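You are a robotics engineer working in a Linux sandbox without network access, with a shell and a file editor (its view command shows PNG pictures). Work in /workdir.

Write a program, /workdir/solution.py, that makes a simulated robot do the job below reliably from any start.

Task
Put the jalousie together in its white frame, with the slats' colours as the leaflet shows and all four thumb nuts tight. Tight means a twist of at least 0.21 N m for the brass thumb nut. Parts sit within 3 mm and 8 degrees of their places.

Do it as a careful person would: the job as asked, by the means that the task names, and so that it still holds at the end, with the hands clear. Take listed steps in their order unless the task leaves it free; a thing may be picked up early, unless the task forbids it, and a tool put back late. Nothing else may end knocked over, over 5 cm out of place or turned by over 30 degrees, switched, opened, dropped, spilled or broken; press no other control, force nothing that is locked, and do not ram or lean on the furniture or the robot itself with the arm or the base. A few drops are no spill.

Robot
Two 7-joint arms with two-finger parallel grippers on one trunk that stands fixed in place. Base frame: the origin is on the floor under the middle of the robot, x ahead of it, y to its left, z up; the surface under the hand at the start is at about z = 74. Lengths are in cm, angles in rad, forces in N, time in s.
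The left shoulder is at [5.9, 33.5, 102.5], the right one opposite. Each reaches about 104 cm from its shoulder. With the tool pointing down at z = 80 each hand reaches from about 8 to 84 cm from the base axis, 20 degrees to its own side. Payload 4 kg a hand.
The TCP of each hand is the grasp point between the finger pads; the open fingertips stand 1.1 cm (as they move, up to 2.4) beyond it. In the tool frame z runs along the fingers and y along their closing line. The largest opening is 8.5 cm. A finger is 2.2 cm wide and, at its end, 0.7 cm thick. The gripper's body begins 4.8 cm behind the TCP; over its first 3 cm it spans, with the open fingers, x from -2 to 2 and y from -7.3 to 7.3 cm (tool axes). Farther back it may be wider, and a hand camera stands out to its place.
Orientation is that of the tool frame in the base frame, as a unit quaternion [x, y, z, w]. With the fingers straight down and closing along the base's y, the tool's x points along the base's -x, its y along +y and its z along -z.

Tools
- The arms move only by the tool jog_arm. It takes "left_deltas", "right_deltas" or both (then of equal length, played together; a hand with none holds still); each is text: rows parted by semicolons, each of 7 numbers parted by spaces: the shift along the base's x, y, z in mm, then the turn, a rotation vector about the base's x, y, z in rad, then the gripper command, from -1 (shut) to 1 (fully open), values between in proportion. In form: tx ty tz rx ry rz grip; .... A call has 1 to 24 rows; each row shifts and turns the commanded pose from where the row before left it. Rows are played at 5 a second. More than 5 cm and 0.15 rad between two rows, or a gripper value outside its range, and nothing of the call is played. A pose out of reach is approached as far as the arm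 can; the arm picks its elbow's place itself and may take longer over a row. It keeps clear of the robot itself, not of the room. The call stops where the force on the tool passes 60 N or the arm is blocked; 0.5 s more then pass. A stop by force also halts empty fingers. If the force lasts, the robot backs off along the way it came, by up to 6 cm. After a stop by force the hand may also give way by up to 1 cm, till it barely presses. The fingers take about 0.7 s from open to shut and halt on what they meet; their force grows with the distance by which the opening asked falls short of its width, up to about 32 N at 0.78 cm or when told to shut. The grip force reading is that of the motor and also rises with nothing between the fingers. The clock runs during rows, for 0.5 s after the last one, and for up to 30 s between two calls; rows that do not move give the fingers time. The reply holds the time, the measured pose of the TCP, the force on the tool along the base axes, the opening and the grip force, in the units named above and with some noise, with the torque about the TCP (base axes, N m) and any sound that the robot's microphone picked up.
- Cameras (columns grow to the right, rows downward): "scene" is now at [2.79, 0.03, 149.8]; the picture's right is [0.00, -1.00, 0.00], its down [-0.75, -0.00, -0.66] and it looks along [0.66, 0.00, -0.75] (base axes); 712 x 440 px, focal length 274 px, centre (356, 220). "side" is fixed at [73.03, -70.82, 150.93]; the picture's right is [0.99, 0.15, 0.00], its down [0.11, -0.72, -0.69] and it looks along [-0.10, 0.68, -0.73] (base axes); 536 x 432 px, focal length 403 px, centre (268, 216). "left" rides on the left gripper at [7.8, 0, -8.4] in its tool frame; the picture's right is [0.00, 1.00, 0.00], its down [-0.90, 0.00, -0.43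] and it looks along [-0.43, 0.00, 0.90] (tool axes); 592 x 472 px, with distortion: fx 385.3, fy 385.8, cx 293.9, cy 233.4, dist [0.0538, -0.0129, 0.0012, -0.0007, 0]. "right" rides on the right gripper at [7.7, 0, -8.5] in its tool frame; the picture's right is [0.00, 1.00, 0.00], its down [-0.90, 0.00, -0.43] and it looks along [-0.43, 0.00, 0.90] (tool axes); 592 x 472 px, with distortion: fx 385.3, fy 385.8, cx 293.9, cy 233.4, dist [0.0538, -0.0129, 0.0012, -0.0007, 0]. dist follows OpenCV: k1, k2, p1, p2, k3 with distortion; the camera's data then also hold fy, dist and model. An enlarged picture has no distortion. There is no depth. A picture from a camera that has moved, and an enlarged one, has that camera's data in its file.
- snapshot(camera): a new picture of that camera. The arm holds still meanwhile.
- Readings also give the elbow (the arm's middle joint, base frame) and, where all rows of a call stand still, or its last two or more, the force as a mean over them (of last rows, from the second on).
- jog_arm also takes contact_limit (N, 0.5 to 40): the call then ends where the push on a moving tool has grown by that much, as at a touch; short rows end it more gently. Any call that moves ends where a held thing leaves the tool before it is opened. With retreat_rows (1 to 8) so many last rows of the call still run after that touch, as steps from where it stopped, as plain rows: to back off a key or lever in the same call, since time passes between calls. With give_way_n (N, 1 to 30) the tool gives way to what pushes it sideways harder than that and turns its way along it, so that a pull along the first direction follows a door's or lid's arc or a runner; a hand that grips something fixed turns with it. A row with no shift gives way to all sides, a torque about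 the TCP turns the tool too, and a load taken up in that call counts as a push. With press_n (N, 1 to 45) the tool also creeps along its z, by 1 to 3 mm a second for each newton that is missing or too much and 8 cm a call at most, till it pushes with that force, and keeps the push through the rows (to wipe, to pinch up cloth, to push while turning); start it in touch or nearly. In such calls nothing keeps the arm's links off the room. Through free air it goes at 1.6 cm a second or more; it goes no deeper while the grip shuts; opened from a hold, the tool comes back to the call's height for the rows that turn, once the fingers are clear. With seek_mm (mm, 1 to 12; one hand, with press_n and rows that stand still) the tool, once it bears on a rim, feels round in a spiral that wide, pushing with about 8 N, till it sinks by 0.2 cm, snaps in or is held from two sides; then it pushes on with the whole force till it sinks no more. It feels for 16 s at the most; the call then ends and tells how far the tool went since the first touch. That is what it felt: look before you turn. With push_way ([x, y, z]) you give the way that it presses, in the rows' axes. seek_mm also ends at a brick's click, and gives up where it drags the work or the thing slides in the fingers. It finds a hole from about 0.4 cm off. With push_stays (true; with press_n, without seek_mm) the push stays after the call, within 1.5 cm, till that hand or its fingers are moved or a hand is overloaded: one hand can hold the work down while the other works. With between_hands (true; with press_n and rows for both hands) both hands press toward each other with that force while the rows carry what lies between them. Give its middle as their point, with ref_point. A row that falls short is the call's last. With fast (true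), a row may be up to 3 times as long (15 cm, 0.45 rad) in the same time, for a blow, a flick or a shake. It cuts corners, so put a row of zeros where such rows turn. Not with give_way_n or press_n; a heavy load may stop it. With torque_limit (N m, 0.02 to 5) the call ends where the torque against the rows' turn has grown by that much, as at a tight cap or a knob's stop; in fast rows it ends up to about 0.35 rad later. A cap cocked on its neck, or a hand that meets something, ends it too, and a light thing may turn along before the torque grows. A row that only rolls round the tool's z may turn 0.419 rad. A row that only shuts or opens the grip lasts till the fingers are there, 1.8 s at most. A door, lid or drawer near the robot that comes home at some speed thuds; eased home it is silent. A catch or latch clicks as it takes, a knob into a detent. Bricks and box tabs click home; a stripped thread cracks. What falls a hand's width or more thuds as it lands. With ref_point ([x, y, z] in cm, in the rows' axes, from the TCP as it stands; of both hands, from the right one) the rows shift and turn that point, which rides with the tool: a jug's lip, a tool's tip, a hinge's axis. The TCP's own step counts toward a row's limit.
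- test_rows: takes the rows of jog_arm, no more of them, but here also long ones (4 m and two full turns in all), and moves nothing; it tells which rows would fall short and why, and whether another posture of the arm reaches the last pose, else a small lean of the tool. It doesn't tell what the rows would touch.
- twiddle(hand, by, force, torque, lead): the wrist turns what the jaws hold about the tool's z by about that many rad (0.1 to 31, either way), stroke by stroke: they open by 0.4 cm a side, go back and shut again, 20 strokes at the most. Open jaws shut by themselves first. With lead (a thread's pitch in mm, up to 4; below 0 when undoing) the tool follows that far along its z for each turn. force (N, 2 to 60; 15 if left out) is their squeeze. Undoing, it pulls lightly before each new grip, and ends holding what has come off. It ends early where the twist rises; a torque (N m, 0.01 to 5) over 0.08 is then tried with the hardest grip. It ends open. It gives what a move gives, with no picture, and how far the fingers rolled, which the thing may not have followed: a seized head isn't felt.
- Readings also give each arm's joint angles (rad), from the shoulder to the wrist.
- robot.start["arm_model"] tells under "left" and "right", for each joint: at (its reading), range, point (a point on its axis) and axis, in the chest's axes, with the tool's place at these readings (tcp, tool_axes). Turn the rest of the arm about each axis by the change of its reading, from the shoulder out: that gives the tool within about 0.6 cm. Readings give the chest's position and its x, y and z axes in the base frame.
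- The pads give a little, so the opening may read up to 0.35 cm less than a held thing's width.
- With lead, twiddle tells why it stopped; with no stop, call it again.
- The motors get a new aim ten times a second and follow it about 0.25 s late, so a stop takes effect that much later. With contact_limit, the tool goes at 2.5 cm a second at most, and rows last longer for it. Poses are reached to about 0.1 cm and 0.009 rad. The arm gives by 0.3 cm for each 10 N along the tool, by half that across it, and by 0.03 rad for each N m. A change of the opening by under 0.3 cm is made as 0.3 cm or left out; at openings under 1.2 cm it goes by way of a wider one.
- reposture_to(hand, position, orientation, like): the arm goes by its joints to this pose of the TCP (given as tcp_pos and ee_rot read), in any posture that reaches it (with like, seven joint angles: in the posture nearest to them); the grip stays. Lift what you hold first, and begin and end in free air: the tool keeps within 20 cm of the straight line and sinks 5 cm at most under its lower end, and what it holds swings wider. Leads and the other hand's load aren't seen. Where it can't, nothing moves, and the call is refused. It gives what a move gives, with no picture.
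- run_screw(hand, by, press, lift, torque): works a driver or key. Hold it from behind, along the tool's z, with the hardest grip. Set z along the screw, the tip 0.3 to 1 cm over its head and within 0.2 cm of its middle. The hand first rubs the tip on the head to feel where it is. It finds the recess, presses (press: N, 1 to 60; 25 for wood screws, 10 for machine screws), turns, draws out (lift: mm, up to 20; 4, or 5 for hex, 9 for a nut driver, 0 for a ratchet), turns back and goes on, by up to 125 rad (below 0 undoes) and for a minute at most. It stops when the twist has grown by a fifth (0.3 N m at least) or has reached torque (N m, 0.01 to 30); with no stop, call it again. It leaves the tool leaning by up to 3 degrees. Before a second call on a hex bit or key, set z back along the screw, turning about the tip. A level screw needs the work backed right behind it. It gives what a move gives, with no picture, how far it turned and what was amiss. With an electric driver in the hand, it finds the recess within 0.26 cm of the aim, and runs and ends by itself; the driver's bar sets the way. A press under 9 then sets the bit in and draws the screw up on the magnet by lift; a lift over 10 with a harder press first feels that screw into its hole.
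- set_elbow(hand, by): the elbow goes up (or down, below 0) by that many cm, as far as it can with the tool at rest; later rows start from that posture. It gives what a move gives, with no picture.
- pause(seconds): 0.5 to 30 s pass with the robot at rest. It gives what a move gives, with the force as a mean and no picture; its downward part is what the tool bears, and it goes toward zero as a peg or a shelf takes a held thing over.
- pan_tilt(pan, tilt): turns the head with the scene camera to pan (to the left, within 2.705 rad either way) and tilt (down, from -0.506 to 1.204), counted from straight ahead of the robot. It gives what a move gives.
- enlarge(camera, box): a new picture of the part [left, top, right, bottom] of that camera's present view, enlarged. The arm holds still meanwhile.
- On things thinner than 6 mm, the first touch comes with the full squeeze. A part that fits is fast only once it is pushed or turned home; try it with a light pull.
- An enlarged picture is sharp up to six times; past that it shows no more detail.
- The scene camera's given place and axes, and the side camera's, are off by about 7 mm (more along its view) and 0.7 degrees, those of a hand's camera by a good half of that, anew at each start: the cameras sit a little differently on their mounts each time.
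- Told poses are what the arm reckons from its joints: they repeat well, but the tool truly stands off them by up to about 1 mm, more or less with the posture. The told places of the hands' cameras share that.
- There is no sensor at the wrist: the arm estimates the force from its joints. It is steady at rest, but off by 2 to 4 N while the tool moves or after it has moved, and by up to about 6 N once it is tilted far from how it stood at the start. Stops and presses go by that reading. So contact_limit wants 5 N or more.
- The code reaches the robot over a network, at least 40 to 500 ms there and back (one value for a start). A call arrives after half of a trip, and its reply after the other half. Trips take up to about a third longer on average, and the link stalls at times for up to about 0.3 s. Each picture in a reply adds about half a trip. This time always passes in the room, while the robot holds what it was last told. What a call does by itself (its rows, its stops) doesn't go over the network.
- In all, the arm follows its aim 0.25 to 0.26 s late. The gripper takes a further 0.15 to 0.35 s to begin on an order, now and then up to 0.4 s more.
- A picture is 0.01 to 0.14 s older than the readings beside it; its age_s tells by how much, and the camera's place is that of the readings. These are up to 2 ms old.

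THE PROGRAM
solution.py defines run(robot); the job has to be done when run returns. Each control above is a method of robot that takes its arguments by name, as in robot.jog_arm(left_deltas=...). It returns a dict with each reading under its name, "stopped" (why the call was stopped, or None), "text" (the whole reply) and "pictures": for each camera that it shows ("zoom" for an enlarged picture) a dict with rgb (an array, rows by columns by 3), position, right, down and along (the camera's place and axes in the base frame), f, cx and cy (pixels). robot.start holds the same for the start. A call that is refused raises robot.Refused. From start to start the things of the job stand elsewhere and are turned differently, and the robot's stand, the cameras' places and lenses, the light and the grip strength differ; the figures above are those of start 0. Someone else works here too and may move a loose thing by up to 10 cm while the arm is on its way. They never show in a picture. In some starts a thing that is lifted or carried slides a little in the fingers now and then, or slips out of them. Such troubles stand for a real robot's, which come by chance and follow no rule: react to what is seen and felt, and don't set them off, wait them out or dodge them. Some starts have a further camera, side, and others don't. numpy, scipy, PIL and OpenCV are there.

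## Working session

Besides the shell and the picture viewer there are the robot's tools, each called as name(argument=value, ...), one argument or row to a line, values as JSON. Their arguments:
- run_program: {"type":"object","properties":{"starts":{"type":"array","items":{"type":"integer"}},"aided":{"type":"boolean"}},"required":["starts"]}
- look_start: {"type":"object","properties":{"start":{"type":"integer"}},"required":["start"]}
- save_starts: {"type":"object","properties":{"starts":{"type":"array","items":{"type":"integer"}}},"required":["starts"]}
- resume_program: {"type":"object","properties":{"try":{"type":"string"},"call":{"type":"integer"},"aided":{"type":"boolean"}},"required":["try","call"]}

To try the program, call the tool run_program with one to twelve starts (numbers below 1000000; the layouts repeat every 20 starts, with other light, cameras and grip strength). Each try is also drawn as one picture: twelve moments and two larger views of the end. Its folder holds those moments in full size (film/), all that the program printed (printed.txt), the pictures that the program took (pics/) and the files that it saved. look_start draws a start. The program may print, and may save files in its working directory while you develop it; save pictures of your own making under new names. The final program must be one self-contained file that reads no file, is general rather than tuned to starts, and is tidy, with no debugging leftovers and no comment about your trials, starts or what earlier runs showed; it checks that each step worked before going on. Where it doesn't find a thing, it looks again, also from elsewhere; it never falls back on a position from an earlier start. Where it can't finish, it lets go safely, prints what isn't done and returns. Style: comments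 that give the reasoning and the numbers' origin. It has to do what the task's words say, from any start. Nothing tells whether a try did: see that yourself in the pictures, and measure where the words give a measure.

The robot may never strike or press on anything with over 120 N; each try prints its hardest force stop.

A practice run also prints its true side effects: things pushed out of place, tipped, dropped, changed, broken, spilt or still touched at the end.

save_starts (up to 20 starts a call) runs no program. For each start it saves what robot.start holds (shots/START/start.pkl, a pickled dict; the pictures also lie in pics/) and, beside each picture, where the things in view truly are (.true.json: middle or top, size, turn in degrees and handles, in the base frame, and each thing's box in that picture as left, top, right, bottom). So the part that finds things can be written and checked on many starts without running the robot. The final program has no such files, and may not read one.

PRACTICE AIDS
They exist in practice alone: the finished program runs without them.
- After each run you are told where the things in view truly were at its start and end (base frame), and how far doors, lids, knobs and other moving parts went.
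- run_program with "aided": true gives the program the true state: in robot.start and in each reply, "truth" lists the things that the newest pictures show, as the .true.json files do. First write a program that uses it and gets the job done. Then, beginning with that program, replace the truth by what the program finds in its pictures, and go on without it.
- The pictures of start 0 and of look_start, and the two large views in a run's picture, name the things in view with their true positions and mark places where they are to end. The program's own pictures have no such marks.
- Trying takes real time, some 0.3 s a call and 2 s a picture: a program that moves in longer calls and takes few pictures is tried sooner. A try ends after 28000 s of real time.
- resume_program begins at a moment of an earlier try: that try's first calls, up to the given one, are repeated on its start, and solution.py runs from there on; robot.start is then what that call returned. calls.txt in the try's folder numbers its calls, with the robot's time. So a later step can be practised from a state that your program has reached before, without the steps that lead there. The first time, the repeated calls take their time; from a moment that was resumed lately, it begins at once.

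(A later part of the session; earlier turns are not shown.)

View /workdir/view/scenes0.png

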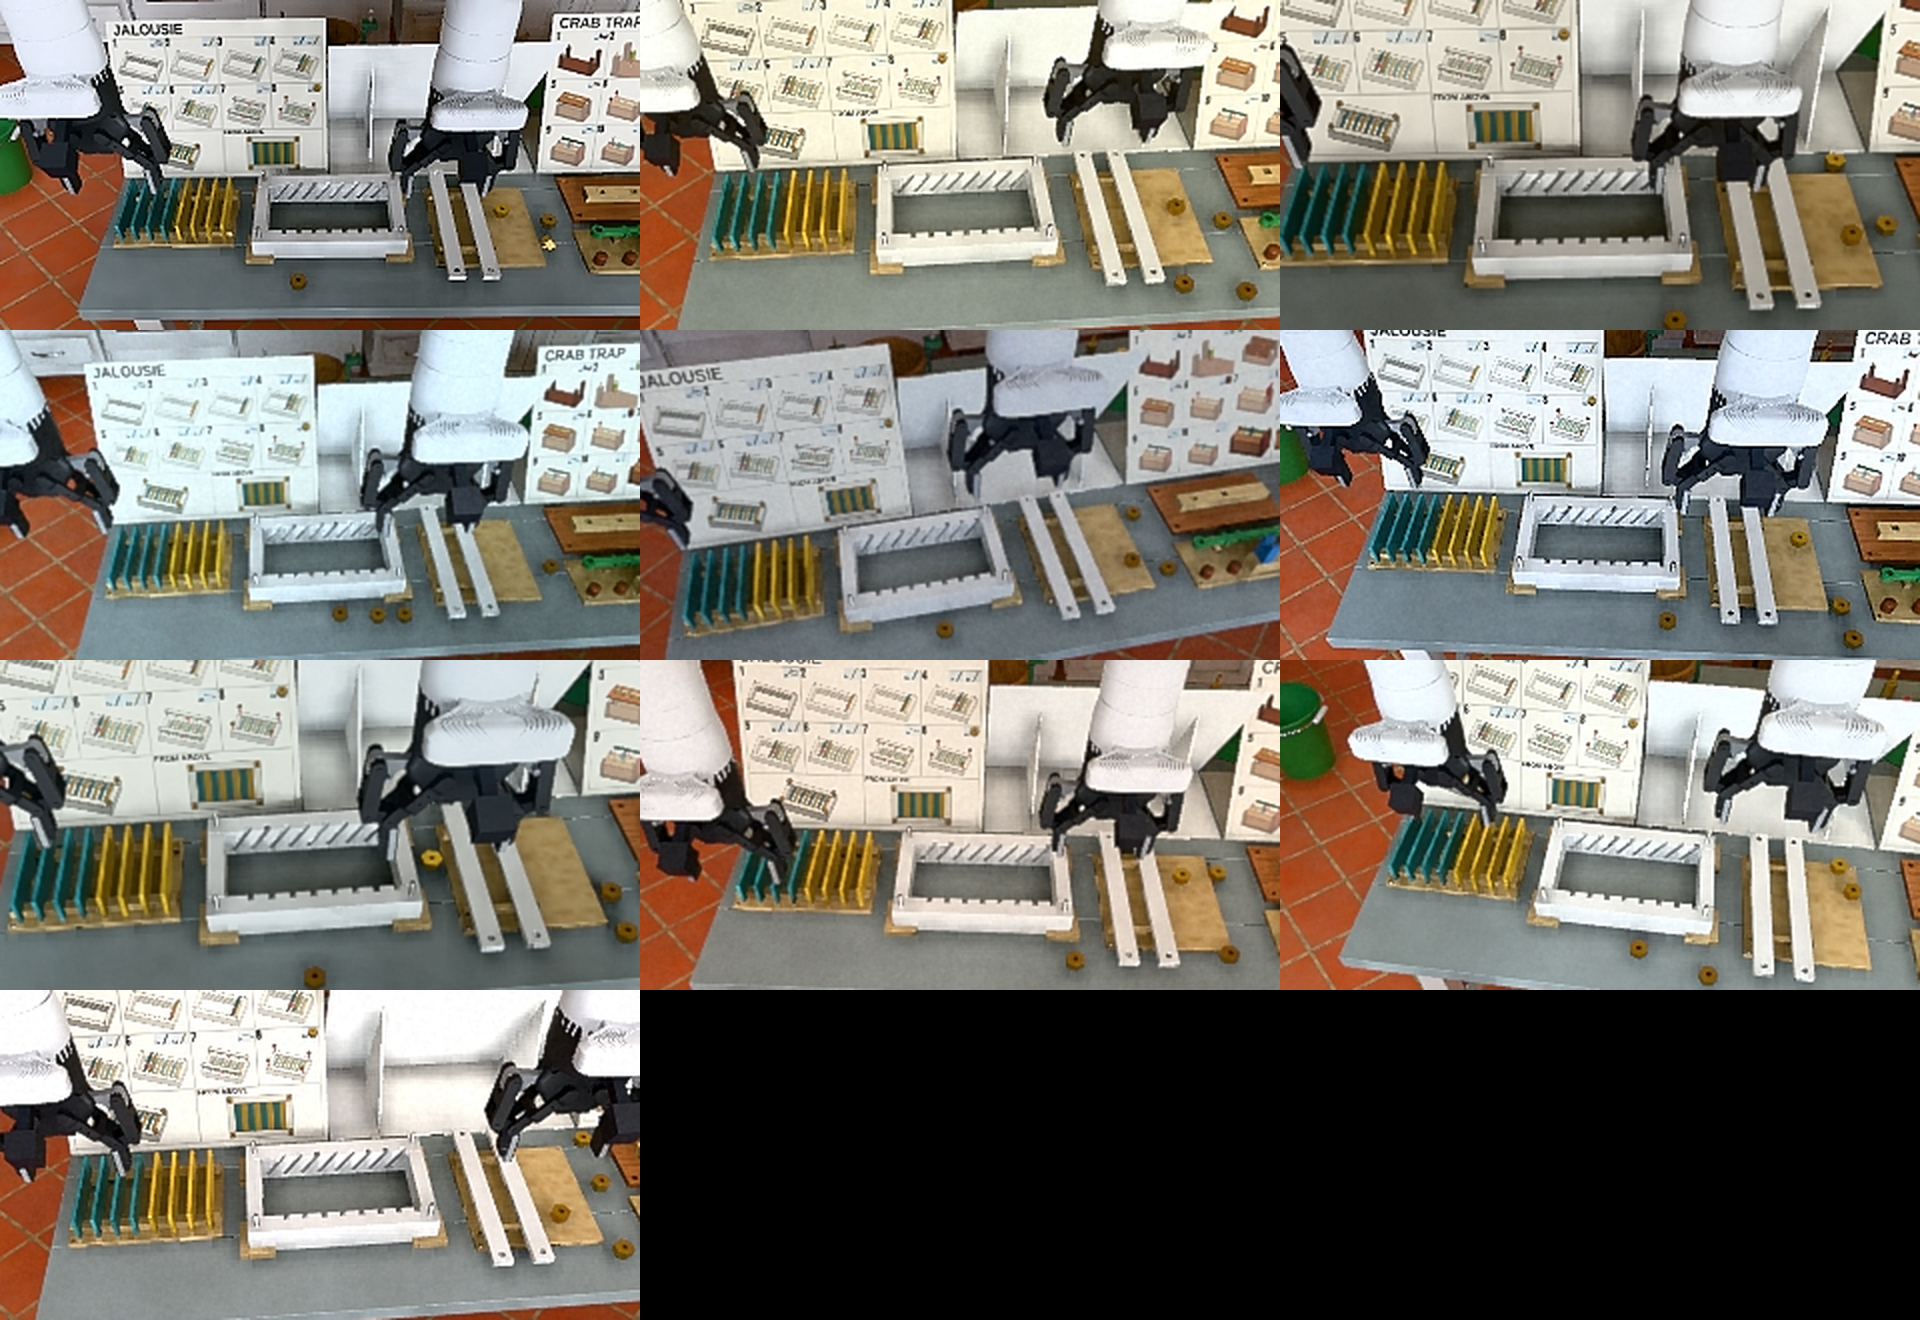

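View /workdir/view/scenes1.png

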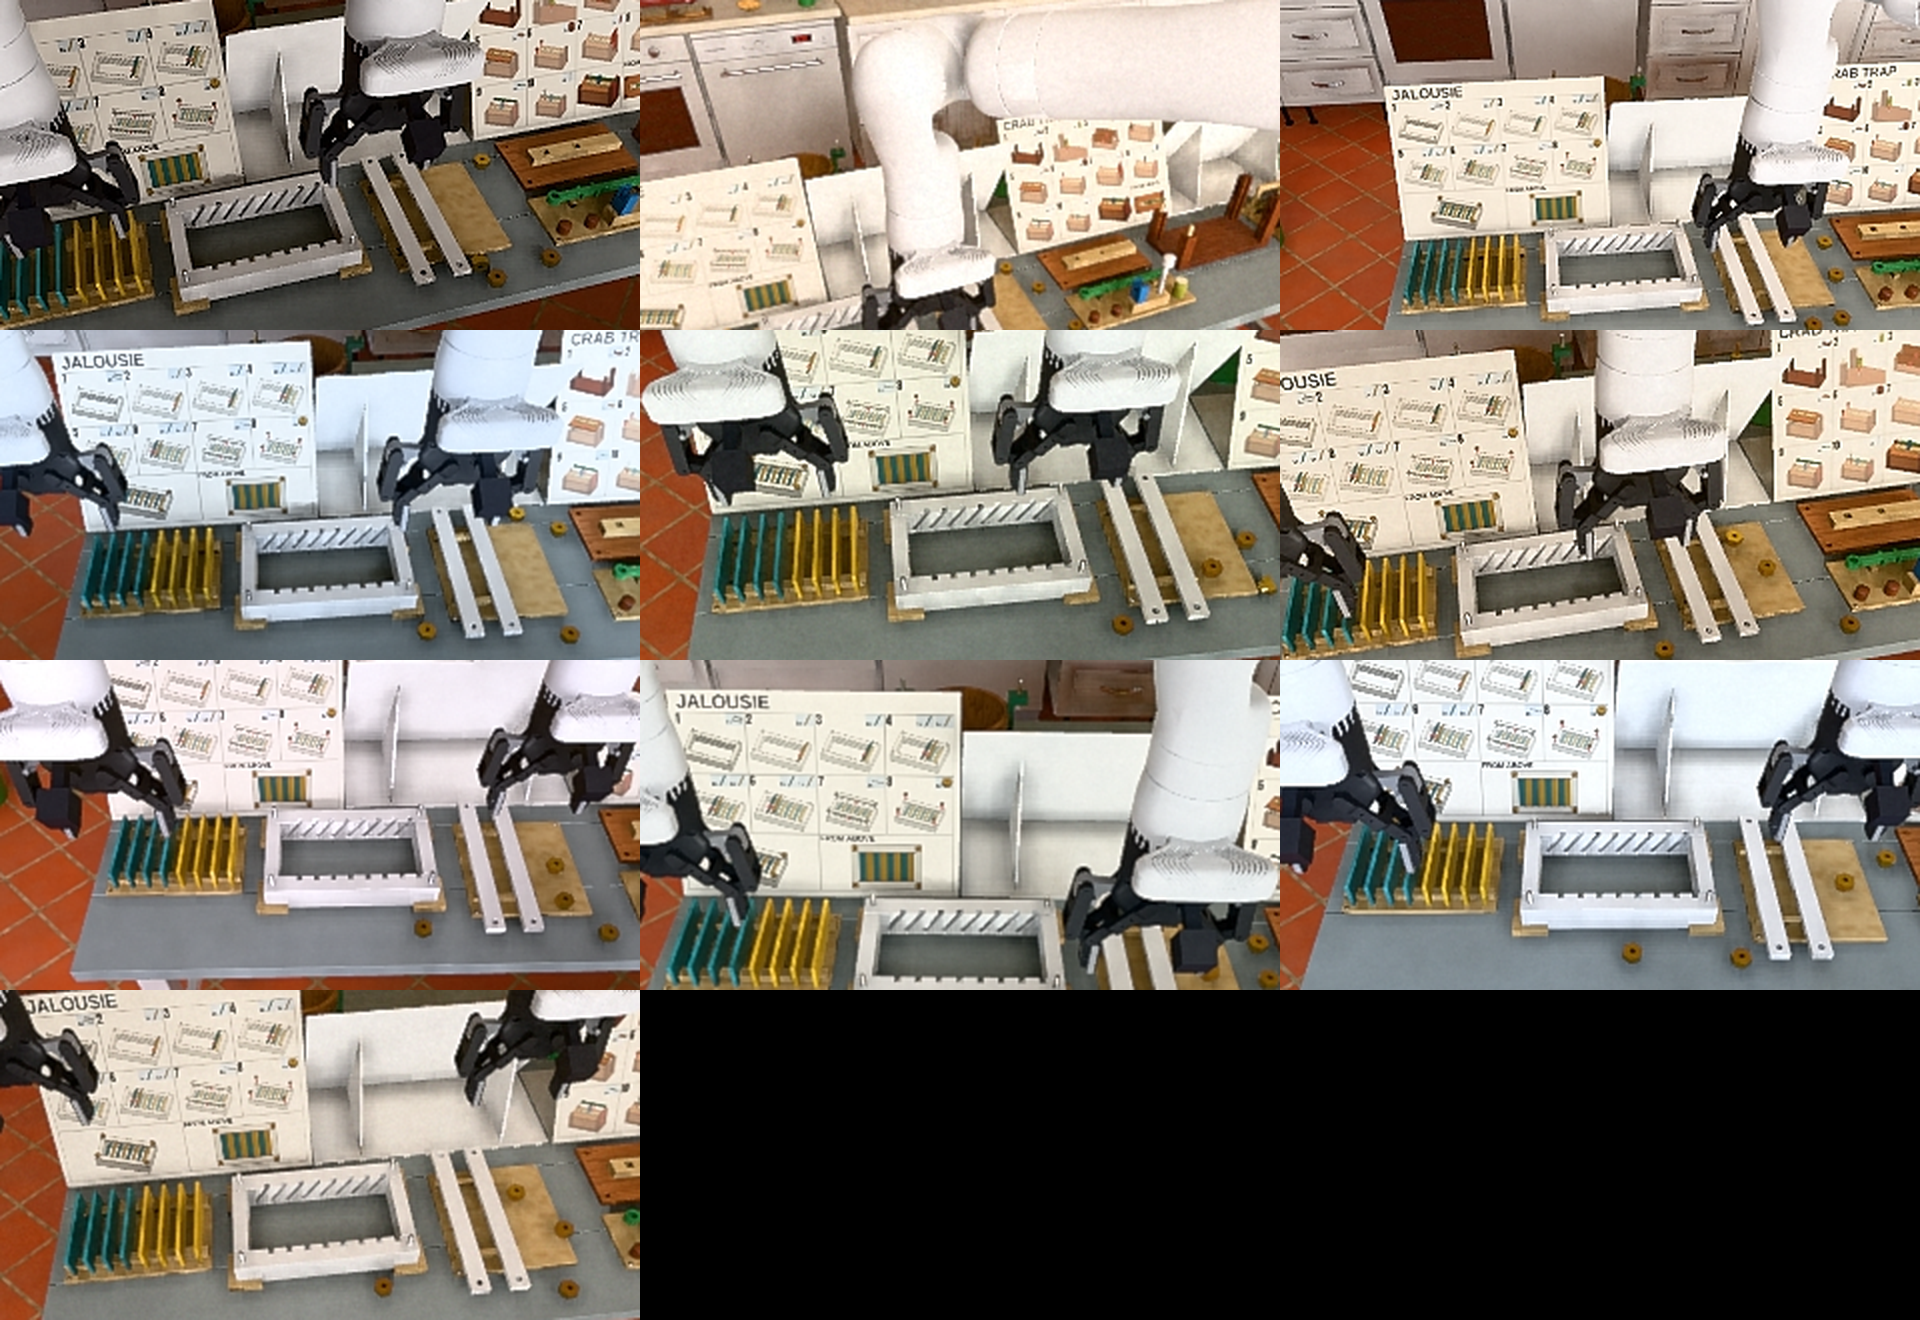

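```bash
cd /workdir; cat > solution.py <<'E'
import numpy as np
def proj(c,p):
    d=np.array(p)-c['position']; z=d@c['along']
    return c['cx']+c['f']*(d@c['right'])/z, c['cy']+c['f']*(d@c['down'])/z
def box(c,p,w,h):
    u,v=proj(c,p); return [int(u-w/2),int(v-h/2),int(u+w/2),int(v+h/2)]
def run(robot):
    r=robot.start
    print([t for t in r['truth'] if 'frame' in t['name']])
    r=robot.jog_arm(left_deltas='0 40 0 0 0 0 1;'*5+'0 0 0 0 0 0 1')
    print(r['text']); print(r.keys(), r['pictures'].keys())
    r=robot.snapshot(camera='scene'); c=r['pictures']['scene']
    F=np.array([54.0, -5.5, 77.3])
    for p,w,h in [((76.9,15.7,87.3),150,110),((80,25,93),75,55),((80,5,93),75,55),((72,25,80),75,55),((72,5,80),75,55),(F,120,80),(F+[0,29,0],100,70),(F+[0,-27,0],110,80)]:
        r=robot.enlarge(camera='scene',box=box(c,p,w,h))
        z=r['pictures']['zoom']; print(r['text']); print({k:(v if k!='rgb' else v.shape) for k,v in z.items()})
E
```

```text
(no output)
```

run_program(
  starts=[19],
  aided=true,
)

```text
start 19: the program ran to its end; ended at 5 s after 10 calls; force stops 0; side effects: none; picture: runs/002_start19/film.png
truly, at the start (base frame, cm): jalousie slat middle [55.5, 32.6, 76.8], turned -90.0 degrees; jalousie slat middle [55.5, 21.8, 76.8], turned -90.0 degrees; jalousie slat middle [55.5, 29.9, 76.8], turned -90.0 degrees; jalousie slat middle [55.5, 19.1, 76.8], turned -90.0 degrees; jalousie slat middle [55.5, 27.2, 76.8], turned -90.0 degrees; jalousie slat middle [55.5, 16.4, 76.8], turned -90.0 degrees; jalousie slat middle [55.5, 24.5, 76.8], turned -90.0 degrees; jalousie slat middle [55.5, 13.7, 76.8], turned -90.0 degrees; cover batten middle [52.2, -27.0, 76.3], turned 0.0 degrees; cover batten middle [52.2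, -32.8, 76.3], turned 0.0 degrees; brass thumb nut middle [41.4, -13.3, 74.9], turned 68.0 degrees; brass thumb nut middle [38.0, -40.1, 74.9], turned -175.0 degrees; brass thumb nut middle [47.9, -42.8, 75.7], turned 135.0 degrees; brass thumb nut middle [55.8, -37.6, 75.7], turned -37.0 degrees; jalousie frame middle [54.0, -5.5, 77.3], turned -90.0 degrees; jalousie leaflet middle [76.9, 15.7, 87.3], turned -90.0 degrees
truly, at the end (base frame, cm): jalousie slat middle [55.5, 32.6, 76.8], turned -90.0 degrees; jalousie slat middle [55.5, 21.8, 76.8], turned -90.0 degrees; jalousie slat middle [55.5, 29.9, 76.8], turned -90.0 degrees; jalousie slat middle [55.5, 19.1, 76.8], turned -90.0 degrees; jalousie slat middle [55.5, 27.2, 76.8], turned -90.0 degrees; jalousie slat middle [55.5, 16.4, 76.8], turned -90.0 degrees; jalousie slat middle [55.5, 24.5, 76.8], turned -90.0 degrees; jalousie slat middle [55.5, 13.7, 76.8], turned -90.0 degrees; cover batten middle [52.2, -27.0, 76.3], turned 0.0 degrees; cover batten middle [52.2, -32.8, 76.3], turned 0.0 degrees; brass thumb nut middle [41.4, -13.3, 74.9], turned 68.0 degrees; brass thumb nut middle [38.0, -40.1, 74.9], turned -175.0 degrees; brass thumb nut middle [47.9, -42.8, 75.7], turned 135.0 degrees; brass thumb nut middle [55.8, -37.6, 75.7], turned -37.0 degrees; jalousie frame middle [54.0, -5.5, 77.3], turned -90.0 degrees; sorbet maker leaflet middle [77.1, -26.7, 87.3], turned 90.0 degrees
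ion', 'chest axes', 'head pan, tilt', 'truth', 'pictures']) dict_keys([])
4.00 times; it has an f, cx and cy of its own
{'position': array([  2.03,  -0.83, 148.87]), 'right': array([-0.1079, -0.9942,  0.    ]), 'down': array([-0.8145,  0.0884, -0.5733]), 'along': array([ 0.57  , -0.0619, -0.8193]), 'f': 1108.0, 'cx': 652.0, 'cy': 512.0, 'age_s': 0.023, 'rgb': (440, 712, 3)}
8.00 times; it has an f, cx and cy of its own
{'position': array([  2.03,  -0.83, 148.87]), 'right': array([-0.1079, -0.9942,  0.    ]), 'down': array([-0.8145,  0.0884, -0.5733]), 'along': array([ 0.57  , -0.0619, -0.8193]), 'f': 2216.1, 'cx': 1216.0, 'cy': 952.0, 'age_s': 0.033, 'rgb': (440, 712, 3)}
8.00 times; it has an f, cx and cy of its own
{'position': array([  2.03,  -0.83, 148.87]), 'right': array([-0.1079, -0.9942,  0.    ]), 'down': array([-0.8145,  0.0884, -0.5733]), 'along': array([ 0.57  , -0.0619, -0.8193]), 'f': 2216.1, 'cx': 712.0, 'cy': 984.0, 'age_s': 0.039, 'rgb': (440, 712, 3)}
8.00 times; it has an f, cx and cy of its own
{'position': array([  2.03,  -0.83, 148.87]), 'right': array([-0.1079, -0.9942,  0.    ]), 'down': array([-0.8145,  0.0884, -0.5733]), 'along': array([ 0.57  , -0.0619, -0.8193]), 'f': 2216.1, 'cx': 1136.0, 'cy': 584.0, 'age_s': 0.039, 'rgb': (440, 712, 3)}
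8.00 times; it has an f, cx and cy of its own
{'position': array([  2.03,  -0.83, 148.87]), 'right': array([-0.1079, -0.9942,  0.    ]), 'down': array([-0.8145,  0.0884, -0.5733]), 'along': array([ 0.57  , -0.0619, -0.8193]), 'f': 2216.1, 'cx': 672.0, 'cy': 616.0, 'age_s': 0.035, 'rgb': (440, 712, 3)}
5.50 times; it has an f, cx and cy of its own
{'position': array([  2.03,  -0.83, 148.87]), 'right': array([-0.1079, -0.9942,  0.    ]), 'down': array([-0.8145,  0.0884, -0.5733]), 'along': array([ 0.57  , -0.0619, -0.8193]), 'f': 1523.5, 'cx': 378.0, 'cy': 253.0, 'age_s': 0.035, 'rgb': (440, 712, 3)}
6.29 times; it has an f, cx and cy of its own
{'position': array([  2.03,  -0.83, 148.87]), 'right': array([-0.1079, -0.9942,  0.    ]), 'down': array([-0.8145,  0.0884, -0.5733]), 'along': array([ 0.57  , -0.0619, -0.8193]), 'f': 1741.2, 'cx': 959.4, 'cy': 207.4, 'age_s': 0.045, 'rgb': (440, 712, 3)}
5.50 times; it has an f, cx and cy of its own
{'position': array([  2.03,  -0.83, 148.87]), 'right': array([-0.1079, -0.9942,  0.    ]), 'down': array([-0.8145,  0.0884, -0.5733]), 'along': array([ 0.57  , -0.0619, -0.8193]), 'f': 1523.5, 'cx': -78.5, 'cy': 291.5, 'age_s': 0.045, 'rgb': (440, 712, 3)}
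```

```bash
cd /workdir; ls runs/002_start19 runs/002_start19/pics; head -c 2500 runs/002_start19/printed.txt; cat runs/002_start19/calls.txt; cat > mont.py <<'E'
import sys
from PIL import Image
# usage: mont.py out cols scale files...
out,cols,sc=sys.argv[1],int(sys.argv[2]),float(sys.argv[3])
ims=[Image.open(f).convert('RGB') for f in sys.argv[4:]]
ims=[i.resize((int(i.width*sc),int(i.height*sc)),Image.LANCZOS) for i in ims]
w=max(i.width for i in ims);h=max(i.height for i in ims)
W=Image.new('RGB',(cols*w,-(-len(ims)//cols)*h))
for k,i in enumerate(ims): W.paste(i,((k%cols)*w,(k//cols)*h))
W.save(out)
E
cd runs/002_start19/pics; Z=($(ls *zoom.png)); python3 /workdir/mont.py /workdir/view/a.png 2 1 ${Z[1]} ${Z[2]} ${Z[3]} ${Z[4]};  python3 /workdir/mont.py /workdir/view/b.png 2 1 ${Z[0]} ${Z[5]} ${Z[6]} ${Z[7]}
```

```text
runs/002_start19:
calls.txt
film
film.png
pics
printed.txt
solution.py

runs/002_start19/pics:
000_left.json
000_left.png
000_right.json
000_right.png
000_scene.json
000_scene.png
000_side.json
000_side.png
002_scene.json
002_scene.png
003_zoom.json
003_zoom.png
004_zoom.json
004_zoom.png
005_zoom.json
005_zoom.png
006_zoom.json
006_zoom.png
007_zoom.json
007_zoom.png
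008_zoom.json
008_zoom.png
009_zoom.json
009_zoom.png
010_zoom.json
010_zoom.png
[{'name': 'jalousie frame', 'centre': [54.0, -5.5, 77.3], 'size': [27.4, 17.6, 6.6], 'yaw': -90.0, 'tilt': 0, 'foot_top_z': [74.0, 80.6]}]
time_s: 1.9
left_tcp_pos: [48.59, 44.29, 107.03]
left_ee_rot: [0.0, 1.0, -0.001, 0.001]
left_ft_force: [0.0, -1.3, -0.1]
left_torque: [0.12, 0.0, 0.1]
left_finger_gap: 8.52
left_gripper_force: 0.0
left_joint angles: [-0.88, 0.478, -1.004, 1.379, 0.398, 1.496, 3.042]
left_elbow: [17.38, 48.11, 140.1]
right_tcp_pos: [47.43, -26.53, 106.11]
right_ee_rot: [0.0, 1.0, 0.0, 0.001]
right_ft_force: [0.6, 0.0, -0.2]
right_torque: [-0.05, -0.13, 0.22]
right_finger_gap: 8.52
right_gripper_force: 0.1
right_joint angles: [-0.63, 0.585, -1.349, 1.471, 0.571, 1.532, 2.44]
right_elbow: [23.79, -47.19, 137.9]
left joints allow a turn about the tool's z of: [0.524, -6.283]
chest position: [-0.02, 0.01, 102.48]
chest axes: [[1.0, 0.0001, 0.0], [-0.0001, 1.0, 0.0], [0.0, 0.0, 1.0]]
head pan, tilt: [-0.108, 0.96]
dict_keys(['stopped', 'text', 'time_s', 'left_tcp_pos', 'left_ee_rot', 'left_ft_force', 'left_torque', 'left_finger_gap', 'left_gripper_force', 'left_joint angles', 'left_elbow', 'right_tcp_pos', 'right_ee_rot', 'right_ft_force', 'right_torque', 'right_finger_gap', 'right_gripper_force', 'right_joint angles', 'right_elbow', "left joints allow a turn about the tool's z of", 'chest position', 'chest axes', 'head pan, tilt', 'truth', 'pictures']) dict_keys([])
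4.00 times; it has an f, cx and cy of its own
{'position': array([  2.03,  -0.83, 148.87]), 'right': array([-0.1079, -0.9942,  0.    ]), 'down': array([-0.8145,  0.0884, -0.5733]), 'along': array([ 0.57  , -0.0619, -0.8193]), 'f': 1108.0, 'cx': 652.0, 'cy': 512.0, 'age_s': 0.023, 'rgb': (440, 712, 3)}
8.00 times; it has an f, cx and cy of its own
{'position': array([  2.03,  -0.83, 148.87]), 'right': array([-0.1079, -0.9942,  0.    ]), 'down': array([-0.8145,  0.0884, -0.5733]), 'along': array([ 0.57  , -0.0619, -0.8193]), 'f': 2216.1, 'cx': 1216.0, 'cy': 952.0, 'age_s': 0.033, 'rgb': (440, 712, 3)}
8.00 times; it has an f, cx and cy of its own
{'position': array([  2.03,  -0.83, 148.87]), 'right': array([-0.1079, -0.9942,  0.    ]), 'down': array([-0.8145,  0.0884, -0.5733]), 'along': array([ 0.57  , -0.0619, -0.8193]), 'f': 2216.1, 'cx': 712.0, 'cy': 984.0, 'age_s': 0.039, 'rgb': (440, 712, 3)}
8.00 times; it has an f, cx and cy of its own
{'position': array([  2.03,  -0.83, 148.87]), 'right': array([-0.1079, -0.9942,  0.    ]), 'down': array([-0.8145,  0.0884, -0.5733]), 'alon1 1.9 s jog_arm
2 2.1 s snapshot
3 2.4 s enlarge
4 2.7 s enlarge
5 3.0 s enlarge
6 3.3 s enlarge
7 3.7 s enlarge
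8 4.0 s enlarge
9 4.3 s enlarge
10 4.6 s enlarge
```

View /workdir/view/a.png

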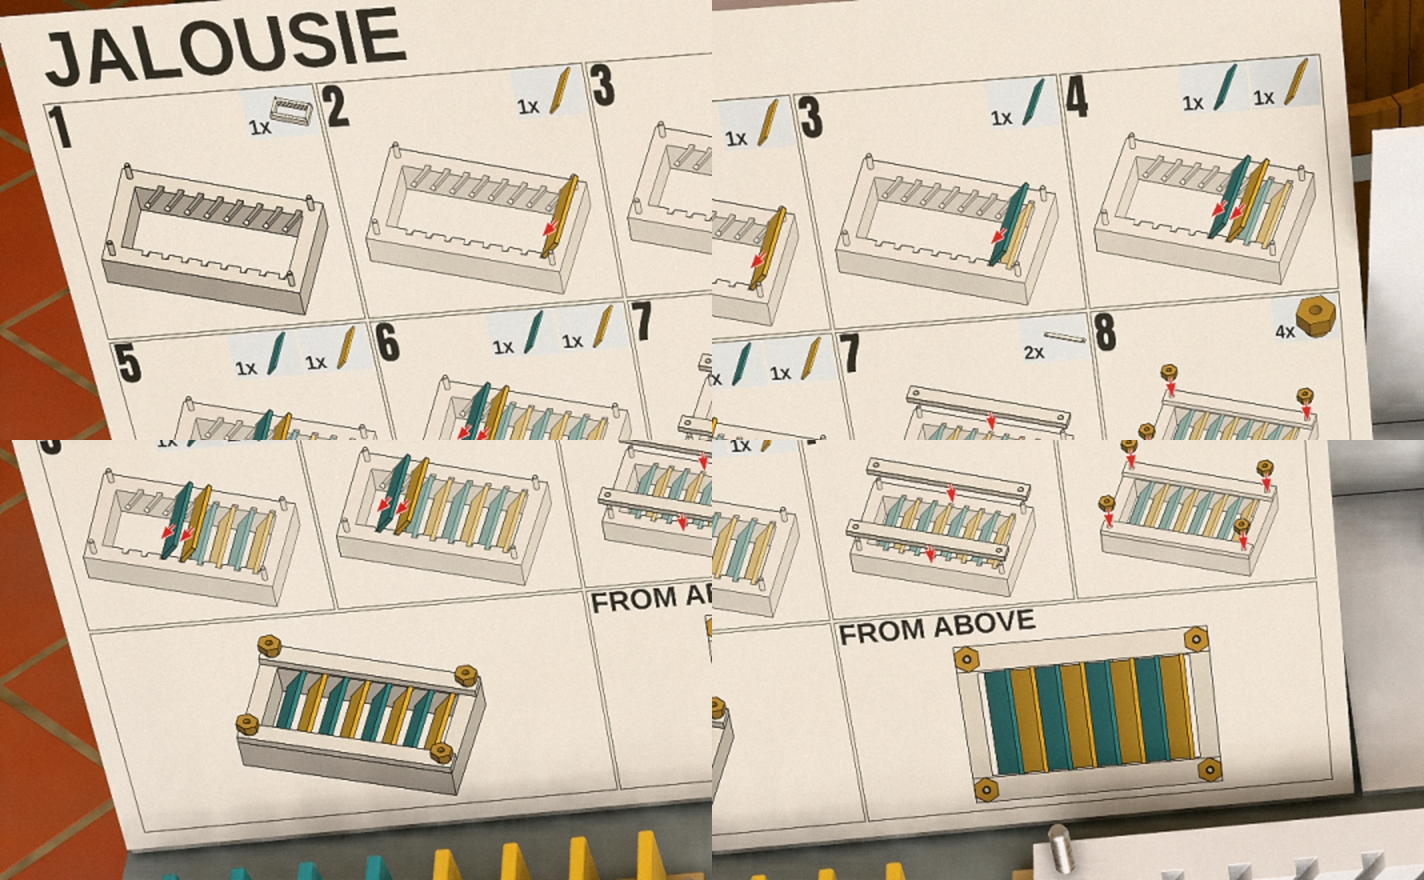

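View /workdir/view/b.png

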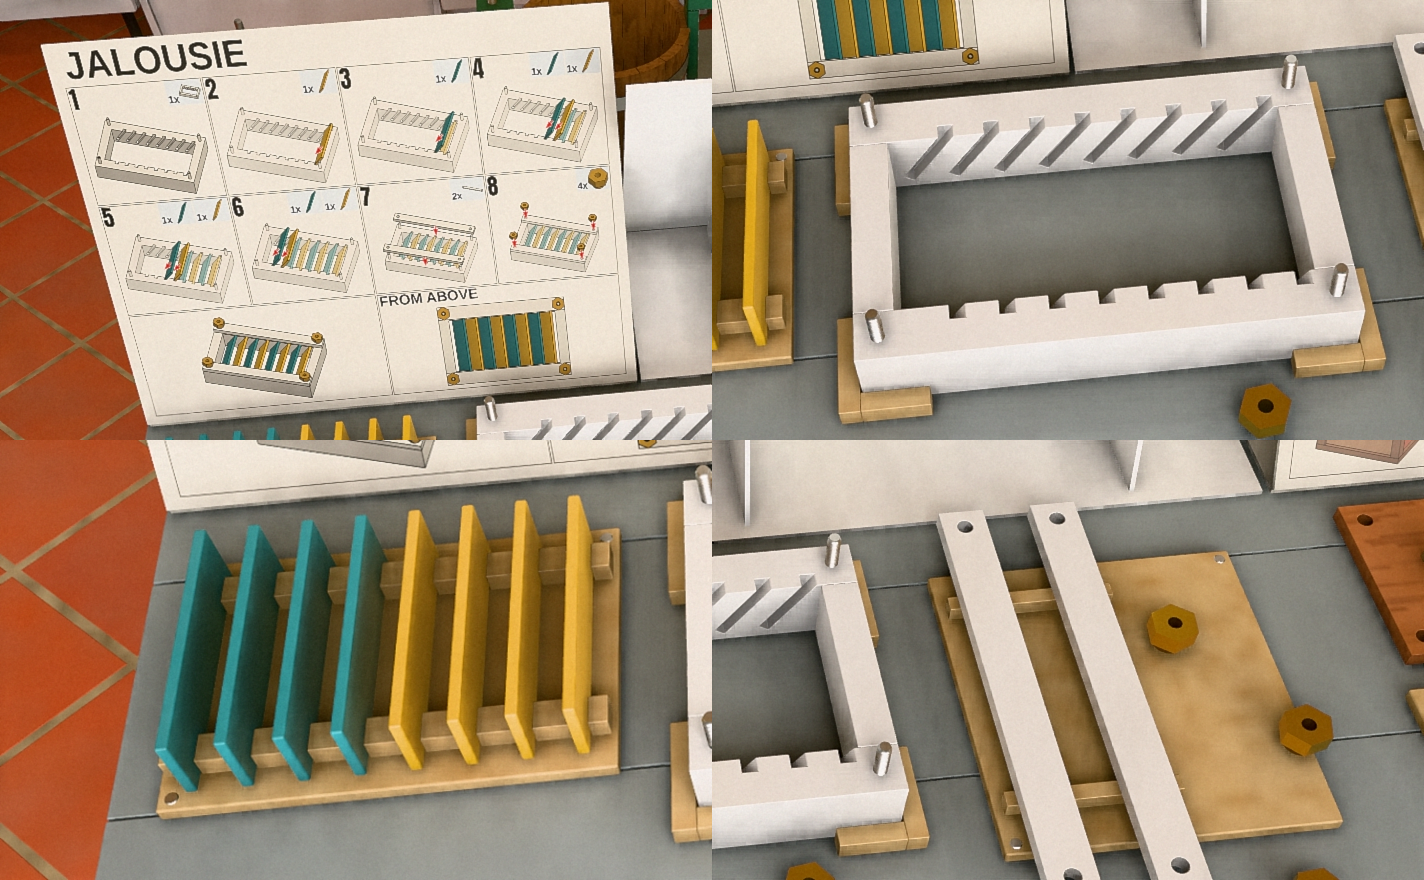

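```bash
mkdir -p /workdir/dev; cd /workdir; cat > dev/xlib.py <<'E'
import pickle
import numpy as np
from scipy.spatial.transform import Rotation as Rot
R0=np.diag([1.,-1.,-1.])
def rv(v): return Rot.from_rotvec(v).as_matrix()
def Rx(d): return rv([np.radians(d),0,0])
def Ry(d): return rv([0,np.radians(d),0])
def Rz(d): return rv([0,0,np.radians(d)])
def ori(yaw=0,lean=0,roll=0): return Rz(yaw)@Rx(roll)@Ry(-lean)@R0
def gcmd(w): return float(np.clip(w/8.5*2-1,-1,1))
class Bot:
    def __init__(s,robot):
        s.robot=robot; s.r=robot.start; s.cmd={}; s.grip={}; s.shots=[]
        for h in('left','right'):
            s.sync(h); s.grip[h]=gcmd(s.r[h+'_finger_gap'])
    def pose(s,h): return np.array(s.r[h+'_tcp_pos']),Rot.from_quat(s.r[h+'_ee_rot']).as_matrix()
    def sync(s,h): s.cmd[h]=s.pose(h)
    def rows(s,h,pts,step=4.0,turn=0.14):
        p,R=s.cmd[h]; g=s.grip[h]; out=[]
        for pt in pts:
            p1=p if pt[0] is None else np.array(pt[0],float); R1=R if pt[1] is None else pt[1]
            if len(pt)>2 and pt[2] is not None: g=pt[2]
            w=Rot.from_matrix(R1@R.T).as_rotvec()
            n=max(1,int(np.ceil(max(np.linalg.norm(p1-p)/step,np.linalg.norm(w)/turn))))
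            out+=[np.r_[(p1-p)*10/n,w/n,g]]*n; p,R=p1,R1
        return out
    def go(s,h,pts,step=4.0,turn=0.14,**kw):
        rows=s.rows(h,pts,step,turn)
        for i in range(0,len(rows),24):
            ch=rows[i:i+24]
            s.r=s.robot.jog_arm(**{h+'_deltas':';'.join(' '.join('%.5f'%x for x in r) for r in ch)},**kw)
            p,R=s.cmd[h]
            for r in ch: p=p+r[:3]/10; R=rv(r[3:6])@R
            s.cmd[h]=(p,R); s.grip[h]=ch[-1][6]
            if s.r['stopped']:
                print('STOP',s.r['stopped']); s.sync(h); break
        return s.r
    def show(s,h,tag=''):
        p,R=s.pose(h); pc,Rc=s.cmd[h]; r=s.r
        print(tag,h,'t',r['time_s'],'p',p,'dp',(p-pc).round(2),'dr',np.degrees(Rot.from_matrix(R@Rc.T).as_rotvec()).round(1),'F',r[h+'_ft_force'],'T',r[h+'_torque'],'gap',r[h+'_finger_gap'],r[h+'_gripper_force'],'q',np.round(r[h+'_joint angles'],2).tolist())
    def extra(s):
        keys=('time_s','left_','right_','chest','head pan','left joints','right joints')
        t=[l for l in s.r['text'].split('\n') if not l.startswith(keys)]
        if t: print('   TEXT',t)
    def snap(s,cam,tag='',box=None):
        if box is None: r=s.robot.snapshot(camera=cam); c=r['pictures'][cam]
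        else: r=s.robot.enlarge(camera=cam,box=[int(b) for b in box]); c=r['pictures']['zoom']
        c=dict(c); c.update(tag=tag,cam=cam,truth=r.get('truth'),read={k:v for k,v in s.r.items() if k not in('pictures','text','truth','arm_model')})
        s.shots.append(c); s.truth=r.get('truth'); return c
    def save(s): pickle.dump(s.shots,open('shots.pkl','wb'))
    def flip(s,h):
        p,R=s.cmd[h]; sg=1 if h=='left' else -1
        return [(p,Rz(sg*90)@R),(p,Rz(sg*180)@R)]
def things(r,name): return [t for t in r if name in t['name']]
def proj(c,p):
    d=np.array(p)-c['position']; z=d@c['along']
    return np.array([c['cx']+c['f']*(d@c['right'])/z, c['cy']+c['f']*(d@c['down'])/z])
def zbox(c,p,k):
    H,W=c['rgb'].shape[:2]; u,v=proj(c,p); w,h=W/k,H/k
    u=np.clip(u,w/2,W-w/2); v=np.clip(v,h/2,H-h/2)
    return [u-w/2,v-h/2,u+w/2,v+h/2]
E
cat > dev/e1.py <<'E'
def run(robot):
    b=Bot(robot); T=robot.start['truth']
    F=np.array(things(T,'frame')[0]['centre']); F[2]=78
    b.go('left',[([40,45,105],None)]); b.go('left',b.flip('left')); b.show('left')
    b.go('right',b.flip('right')); b.show('right')
    def view(h,target,dist,yaw,lean,roll):
        R=ori(yaw,lean,roll); al=R@np.array([-.43,0,.9]); cam=np.array(target)-al*dist
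        b.go(h,[(cam-R@np.array([7.8,0,-8.4]),R)]); b.show(h,str((yaw,lean,roll)))
        return b.snap(h,'view')
    for dist,yaw,lean,roll in [(28,0,25.5,0),(26,0,45,0),(24,0,25,40),(26,40,30,0),(26,-40,30,0),(26,90,35,0),(20,0,10,0)]:
        c=view('right',F,dist,yaw,lean,roll)
        if (yaw,roll)==(0,0) and lean in(25.5,45):
            for d in [(7,10,0),(7,-10,0),(-7,10,0),(-7,-10,0)]: b.snap('right','z',zbox(c,F+d,4))
    c=view('right',F+[-10,-24,-1],22,0,25.5,0)
    b.snap('right','z',zbox(c,F+[-14,-24,-1],4))
    for w in (6,4,2.5,1.5,0):
        b.go('right',[(None,None,gcmd(w))]); b.show('right',str(w)); b.snap('right','g')
    b.go('right',[([40,-35,100],ori(0,25))])
    c=view('left',F+[1.5,29,0],26,0,25.5,0)
    c=view('left',F+[1.5,29,0],26,-60,45,0)
    b.save()
E
cat dev/xlib.py dev/e1.py > solution.py
```

```text
(no output)
```

run_program(
  starts=[1],
  aided=true,
)

```text
start 1: the program ran to its end; ended at 55 s after 43 calls; force stops 0; side effects: none; picture: runs/003_start1/film.png
truly, at the start (base frame, cm): jalousie slat middle [65.5, 32.7, 76.8], turned -90.0 degrees; jalousie slat middle [65.5, 21.9, 76.8], turned -90.0 degrees; jalousie slat middle [65.5, 30.0, 76.8], turned -90.0 degrees; jalousie slat middle [65.5, 19.2, 76.8], turned -90.0 degrees; jalousie slat middle [65.5, 27.2, 76.8], turned -90.0 degrees; jalousie slat middle [65.5, 16.4, 76.8], turned -90.0 degrees; jalousie slat middle [65.5, 24.6, 76.8], turned -90.0 degrees; jalousie slat middle [65.5, 13.8, 76.8], turned -90.0 degrees; cover batten middle [62.2, -27.0, 76.3], turned 0.0 degrees; cover batten middle [62.2, -32.8, 76.3], turned 0.0 degrees; brass thumb nut middle [48.4, -37.4, 74.9], turned -176.0 degrees; brass thumb nut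 middle [46.5, -46.4, 74.9], turned 152.0 degrees; brass thumb nut middle [60.0, -47.4, 74.9], turned 87.0 degrees; brass thumb nut middle [62.7, -40.2, 75.7], turned 25.0 degrees; jalousie frame middle [64.0, -5.5, 77.3], turned -90.0 degrees; jalousie leaflet middle [86.9, 15.7, 87.3], turned -90.0 degrees
truly, at the end (base frame, cm): jalousie slat middle [65.5, 32.7, 76.8], turned -90.0 degrees; jalousie slat middle [65.5, 21.9, 76.8], turned -90.0 degrees; jalousie slat middle [65.5, 30.0, 76.8], turned -90.0 degrees; jalousie slat middle [65.5, 19.2, 76.8], turned -90.0 degrees; jalousie slat middle [65.5, 27.2, 76.8], turned -90.0 degrees; jalousie slat middle [65.5, 16.4, 76.8], turned -90.0 degrees; jalousie slat middle [65.5, 24.6, 76.8], turned -90.0 degrees; jalousie slat middle [65.5, 13.8, 76.8], turned -90.0 degrees; cover batten middle [62.2, -27.0, 76.3], turned 0.0 degrees; cover batten middle [62.2, -32.8, 76.3], turned 0.0 degrees; brass thumb nut middle [48.4, -37.4, 74.9], turned -176.0 degrees; brass thumb nut middle [46.5, -46.4, 74.9], turned 152.0 degrees; brass thumb nut middle [60.0, -47.4, 74.9], turned 87.0 degrees; brass thumb nut middle [62.7, -40.2, 75.7], turned 25.0 degrees; jalousie leaflet middle [86.9, 15.7, 87.3], turned -90.0 degrees; peg cap middle [53.0, -52.7, 75.8], turned -90.0 degrees
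8.53 0.1 q [1.36, 0.65, 0.85, 2.02, 0.76, 0.06, -1.52]
(0, 25, 40) right t 22.2 p [ 60.74 -13.85  88.11] dp [0.03 0.02 0.13] dr [-0.   0.   0.1] F [1.4, -1.1, -0.5] T [0.25, -0.1, 0.29] gap 8.53 0.1 q [0.31, 0.66, 0.41, 1.96, 1.49, -0.84, -1.95]
(40, 30, 0) right t 24.6 p [60.59 -8.4  92.75] dp [0.09 0.04 0.07] dr [-0.   0.1  0.1] F [1.2, 0.1, -0.9] T [0.12, -0.11, 0.11] gap 8.53 0.1 q [0.72, 0.56, 0.58, 1.74, 2.19, -0.62, -2.0]
(-40, 30, 0) right t 28.0 p [60.5  -4.61 92.66] dp [ 0.   -2.05 -0.02] dr [-0.2 -0.  28.1] F [2.4, -0.3, -0.6] T [0.13, 0.33, 0.08] gap 8.53 0.1 q [1.32, 1.45, 2.0, 1.57, 1.66, -1.48, -3.06]
(90, 35, 0) right t 32.5 p [ 64.04 -13.44  92.15] dp [ 0.04 -2.11 -0.08] dr [-0.1 -2.4 28.1] F [-0.4, -0.9, -0.2] T [0.21, -0.14, -0.02] gap 8.53 0.0 q [0.37, 1.1, 0.96, 0.87, 1.87, -1.87, -0.81]
(0, 10, 0) right t 35.9 p [63.26 -7.54 87.52] dp [ 0.14 -2.04 -0.07] dr [ 9.5  0.2 26.3] F [1.5, -0.8, -0.2] T [0.15, 0.05, 0.03] gap 8.53 0.1 q [0.89, 1.08, 1.3, 1.34, 1.85, -1.42, -2.31]
(0, 25.5, 0) right t 38.4 p [ 50.64 -31.53  87.93] dp [ 0.05 -2.03 -0.07] dr [ 2.4 -0.1 28.1] F [2.5, 0.5, -0.3] T [0.01, 0.27, 0.16] gap 8.53 0.1 q [0.73, 0.8, 1.42, 2.18, 1.72, -1.22, -1.23]
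6 right t 40.6 p [ 50.69 -31.52  87.93] dp [ 0.1  -2.02 -0.07] dr [ 2.3  0.1 27.6] F [1.9, 0.8, -0.7] T [-0.04, 0.13, 0.13] gap 6.05 0.1 q [0.74, 0.8, 1.43, 2.18, 1.72, -1.21, -1.25]
4 right t 42.2 p [ 50.69 -31.52  87.93] dp [ 0.1  -2.02 -0.07] dr [ 2.3  0.1 27.6] F [1.7, 0.9, -0.5] T [-0.06, 0.12, 0.12] gap 4.05 0.1 q [0.74, 0.8, 1.43, 2.18, 1.72, -1.21, -1.25]
2.5 right t 43.9 p [ 50.69 -31.52  87.93] dp [ 0.1  -2.02 -0.07] dr [ 2.3  0.1 27.6] F [1.7, 0.9, -0.5] T [-0.05, 0.13, 0.13] gap 2.52 0.1 q [0.74, 0.8, 1.43, 2.18, 1.72, -1.21, -1.25]
1.5 right t 45.5 p [ 50.69 -31.52  87.93] dp [ 0.1  -2.02 -0.07] dr [ 2.3  0.1 27.6] F [1.9, 0.9, -0.5] T [-0.04, 0.14, 0.14] gap 1.52 0.1 q [0.74, 0.8, 1.43, 2.18, 1.72, -1.21, -1.25]
0 right t 47.2 p [ 50.69 -31.52  87.93] dp [ 0.1  -2.02 -0.07] dr [ 2.3  0.1 27.6] F [1.9, 1.0, -0.5] T [-0.06, 0.15, 0.14] gap 0.0 25.0 q [0.74, 0.8, 1.43, 2.18, 1.72, -1.21, -1.25]
(0, 25.5, 0) left t 51.8 p [62.02 23.46 93.  ] dp [-0.07 -0.04  0.01] dr [-0.2  0.4 -0.1] F [0.1, -1.4, 1.0] T [0.08, 0.06, -0.15] gap 8.53 0.0 q [-0.1, 0.51, -0.45, 1.74, 0.62, 0.58, -0.72]
(-60, 45, 0) left t 54.5 p [61.27 30.59 91.1 ] dp [-0.12 -0.03  0.1 ] dr [-0.1 -0.1  0.4] F [0.9, -1.7, 1.9] T [0.18, 0.18, -0.09] gap 8.53 0.0 q [-1.04, 1.19, -1.4, 1.7, 0.7, 0.69, 0.73]
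```

```bash
cd /workdir; d=$(ls -d runs/* | tail -1); ls $d; cat $d/printed.txt
```

```text
calls.txt
film
film.png
pics
printed.txt
shots.pkl
solution.py
 left t 7.7 p [ 39.98  45.02 104.99] dp [-0.02  0.02 -0.01] dr [0.1 0.1 0.3] F [0.7, 0.4, 1.0] T [-0.04, 0.09, -0.08] gap 8.53 0.1 q [-0.84, 0.18, -0.6, 1.68, 0.11, 1.31, 0.22]
 right t 13.2 p [ 50.54 -19.93 104.55] dp [0.01 0.02 0.01] dr [ 0.1  0.  -0. ] F [-0.3, -0.7, -0.9] T [0.3, -0.1, 0.02] gap 8.53 0.0 q [0.18, 0.39, -0.14, 1.38, 0.05, 1.38, -0.33]
(0, 25.5, 0) right t 15.2 p [60.63 -5.5  95.01] dp [ 0.04 -0.    0.02] dr [-0.1  0.3  0.1] F [0.6, 0.4, -0.6] T [-0.04, -0.13, 0.12] gap 8.53 0.0 q [0.58, 0.56, -0.02, 1.52, 0.38, 0.73, -0.82]
(0, 45, 0) right t 18.4 p [55.82 -5.46 91.04] dp [0.04 0.04 0.04] dr [-0.   0.3 -0. ] F [2.2, 0.3, -2.1] T [0.05, -0.05, 0.06] gap 8.53 0.1 q [1.36, 0.65, 0.85, 2.02, 0.76, 0.06, -1.52]
(0, 25, 40) right t 22.2 p [ 60.74 -13.85  88.11] dp [0.03 0.02 0.13] dr [-0.   0.   0.1] F [1.4, -1.1, -0.5] T [0.25, -0.1, 0.29] gap 8.53 0.1 q [0.31, 0.66, 0.41, 1.96, 1.49, -0.84, -1.95]
(40, 30, 0) right t 24.6 p [60.59 -8.4  92.75] dp [0.09 0.04 0.07] dr [-0.   0.1  0.1] F [1.2, 0.1, -0.9] T [0.12, -0.11, 0.11] gap 8.53 0.1 q [0.72, 0.56, 0.58, 1.74, 2.19, -0.62, -2.0]
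(-40, 30, 0) right t 28.0 p [60.5  -4.61 92.66] dp [ 0.   -2.05 -0.02] dr [-0.2 -0.  28.1] F [2.4, -0.3, -0.6] T [0.13, 0.33, 0.08] gap 8.53 0.1 q [1.32, 1.45, 2.0, 1.57, 1.66, -1.48, -3.06]
(90, 35, 0) right t 32.5 p [ 64.04 -13.44  92.15] dp [ 0.04 -2.11 -0.08] dr [-0.1 -2.4 28.1] F [-0.4, -0.9, -0.2] T [0.21, -0.14, -0.02] gap 8.53 0.0 q [0.37, 1.1, 0.96, 0.87, 1.87, -1.87, -0.81]
(0, 10, 0) right t 35.9 p [63.26 -7.54 87.52] dp [ 0.14 -2.04 -0.07] dr [ 9.5  0.2 26.3] F [1.5, -0.8, -0.2] T [0.15, 0.05, 0.03] gap 8.53 0.1 q [0.89, 1.08, 1.3, 1.34, 1.85, -1.42, -2.31]
(0, 25.5, 0) right t 38.4 p [ 50.64 -31.53  87.93] dp [ 0.05 -2.03 -0.07] dr [ 2.4 -0.1 28.1] F [2.5, 0.5, -0.3] T [0.01, 0.27, 0.16] gap 8.53 0.1 q [0.73, 0.8, 1.42, 2.18, 1.72, -1.22, -1.23]
6 right t 40.6 p [ 50.69 -31.52  87.93] dp [ 0.1  -2.02 -0.07] dr [ 2.3  0.1 27.6] F [1.9, 0.8, -0.7] T [-0.04, 0.13, 0.13] gap 6.05 0.1 q [0.74, 0.8, 1.43, 2.18, 1.72, -1.21, -1.25]
4 right t 42.2 p [ 50.69 -31.52  87.93] dp [ 0.1  -2.02 -0.07] dr [ 2.3  0.1 27.6] F [1.7, 0.9, -0.5] T [-0.06, 0.12, 0.12] gap 4.05 0.1 q [0.74, 0.8, 1.43, 2.18, 1.72, -1.21, -1.25]
2.5 right t 43.9 p [ 50.69 -31.52  87.93] dp [ 0.1  -2.02 -0.07] dr [ 2.3  0.1 27.6] F [1.7, 0.9, -0.5] T [-0.05, 0.13, 0.13] gap 2.52 0.1 q [0.74, 0.8, 1.43, 2.18, 1.72, -1.21, -1.25]
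1.5 right t 45.5 p [ 50.69 -31.52  87.93] dp [ 0.1  -2.02 -0.07] dr [ 2.3  0.1 27.6] F [1.9, 0.9, -0.5] T [-0.04, 0.14, 0.14] gap 1.52 0.1 q [0.74, 0.8, 1.43, 2.18, 1.72, -1.21, -1.25]
0 right t 47.2 p [ 50.69 -31.52  87.93] dp [ 0.1  -2.02 -0.07] dr [ 2.3  0.1 27.6] F [1.9, 1.0, -0.5] T [-0.06, 0.15, 0.14] gap 0.0 25.0 q [0.74, 0.8, 1.43, 2.18, 1.72, -1.21, -1.25]
(0, 25.5, 0) left t 51.8 p [62.02 23.46 93.  ] dp [-0.07 -0.04  0.01] dr [-0.2  0.4 -0.1] F [0.1, -1.4, 1.0] T [0.08, 0.06, -0.15] gap 8.53 0.0 q [-0.1, 0.51, -0.45, 1.74, 0.62, 0.58, -0.72]
(-60, 45, 0) left t 54.5 p [61.27 30.59 91.1 ] dp [-0.12 -0.03  0.1 ] dr [-0.1 -0.1  0.4] F [0.9, -1.7, 1.9] T [0.18, 0.18, -0.09] gap 8.53 0.0 q [-1.04, 1.19, -1.4, 1.7, 0.7, 0.69, 0.73]
```

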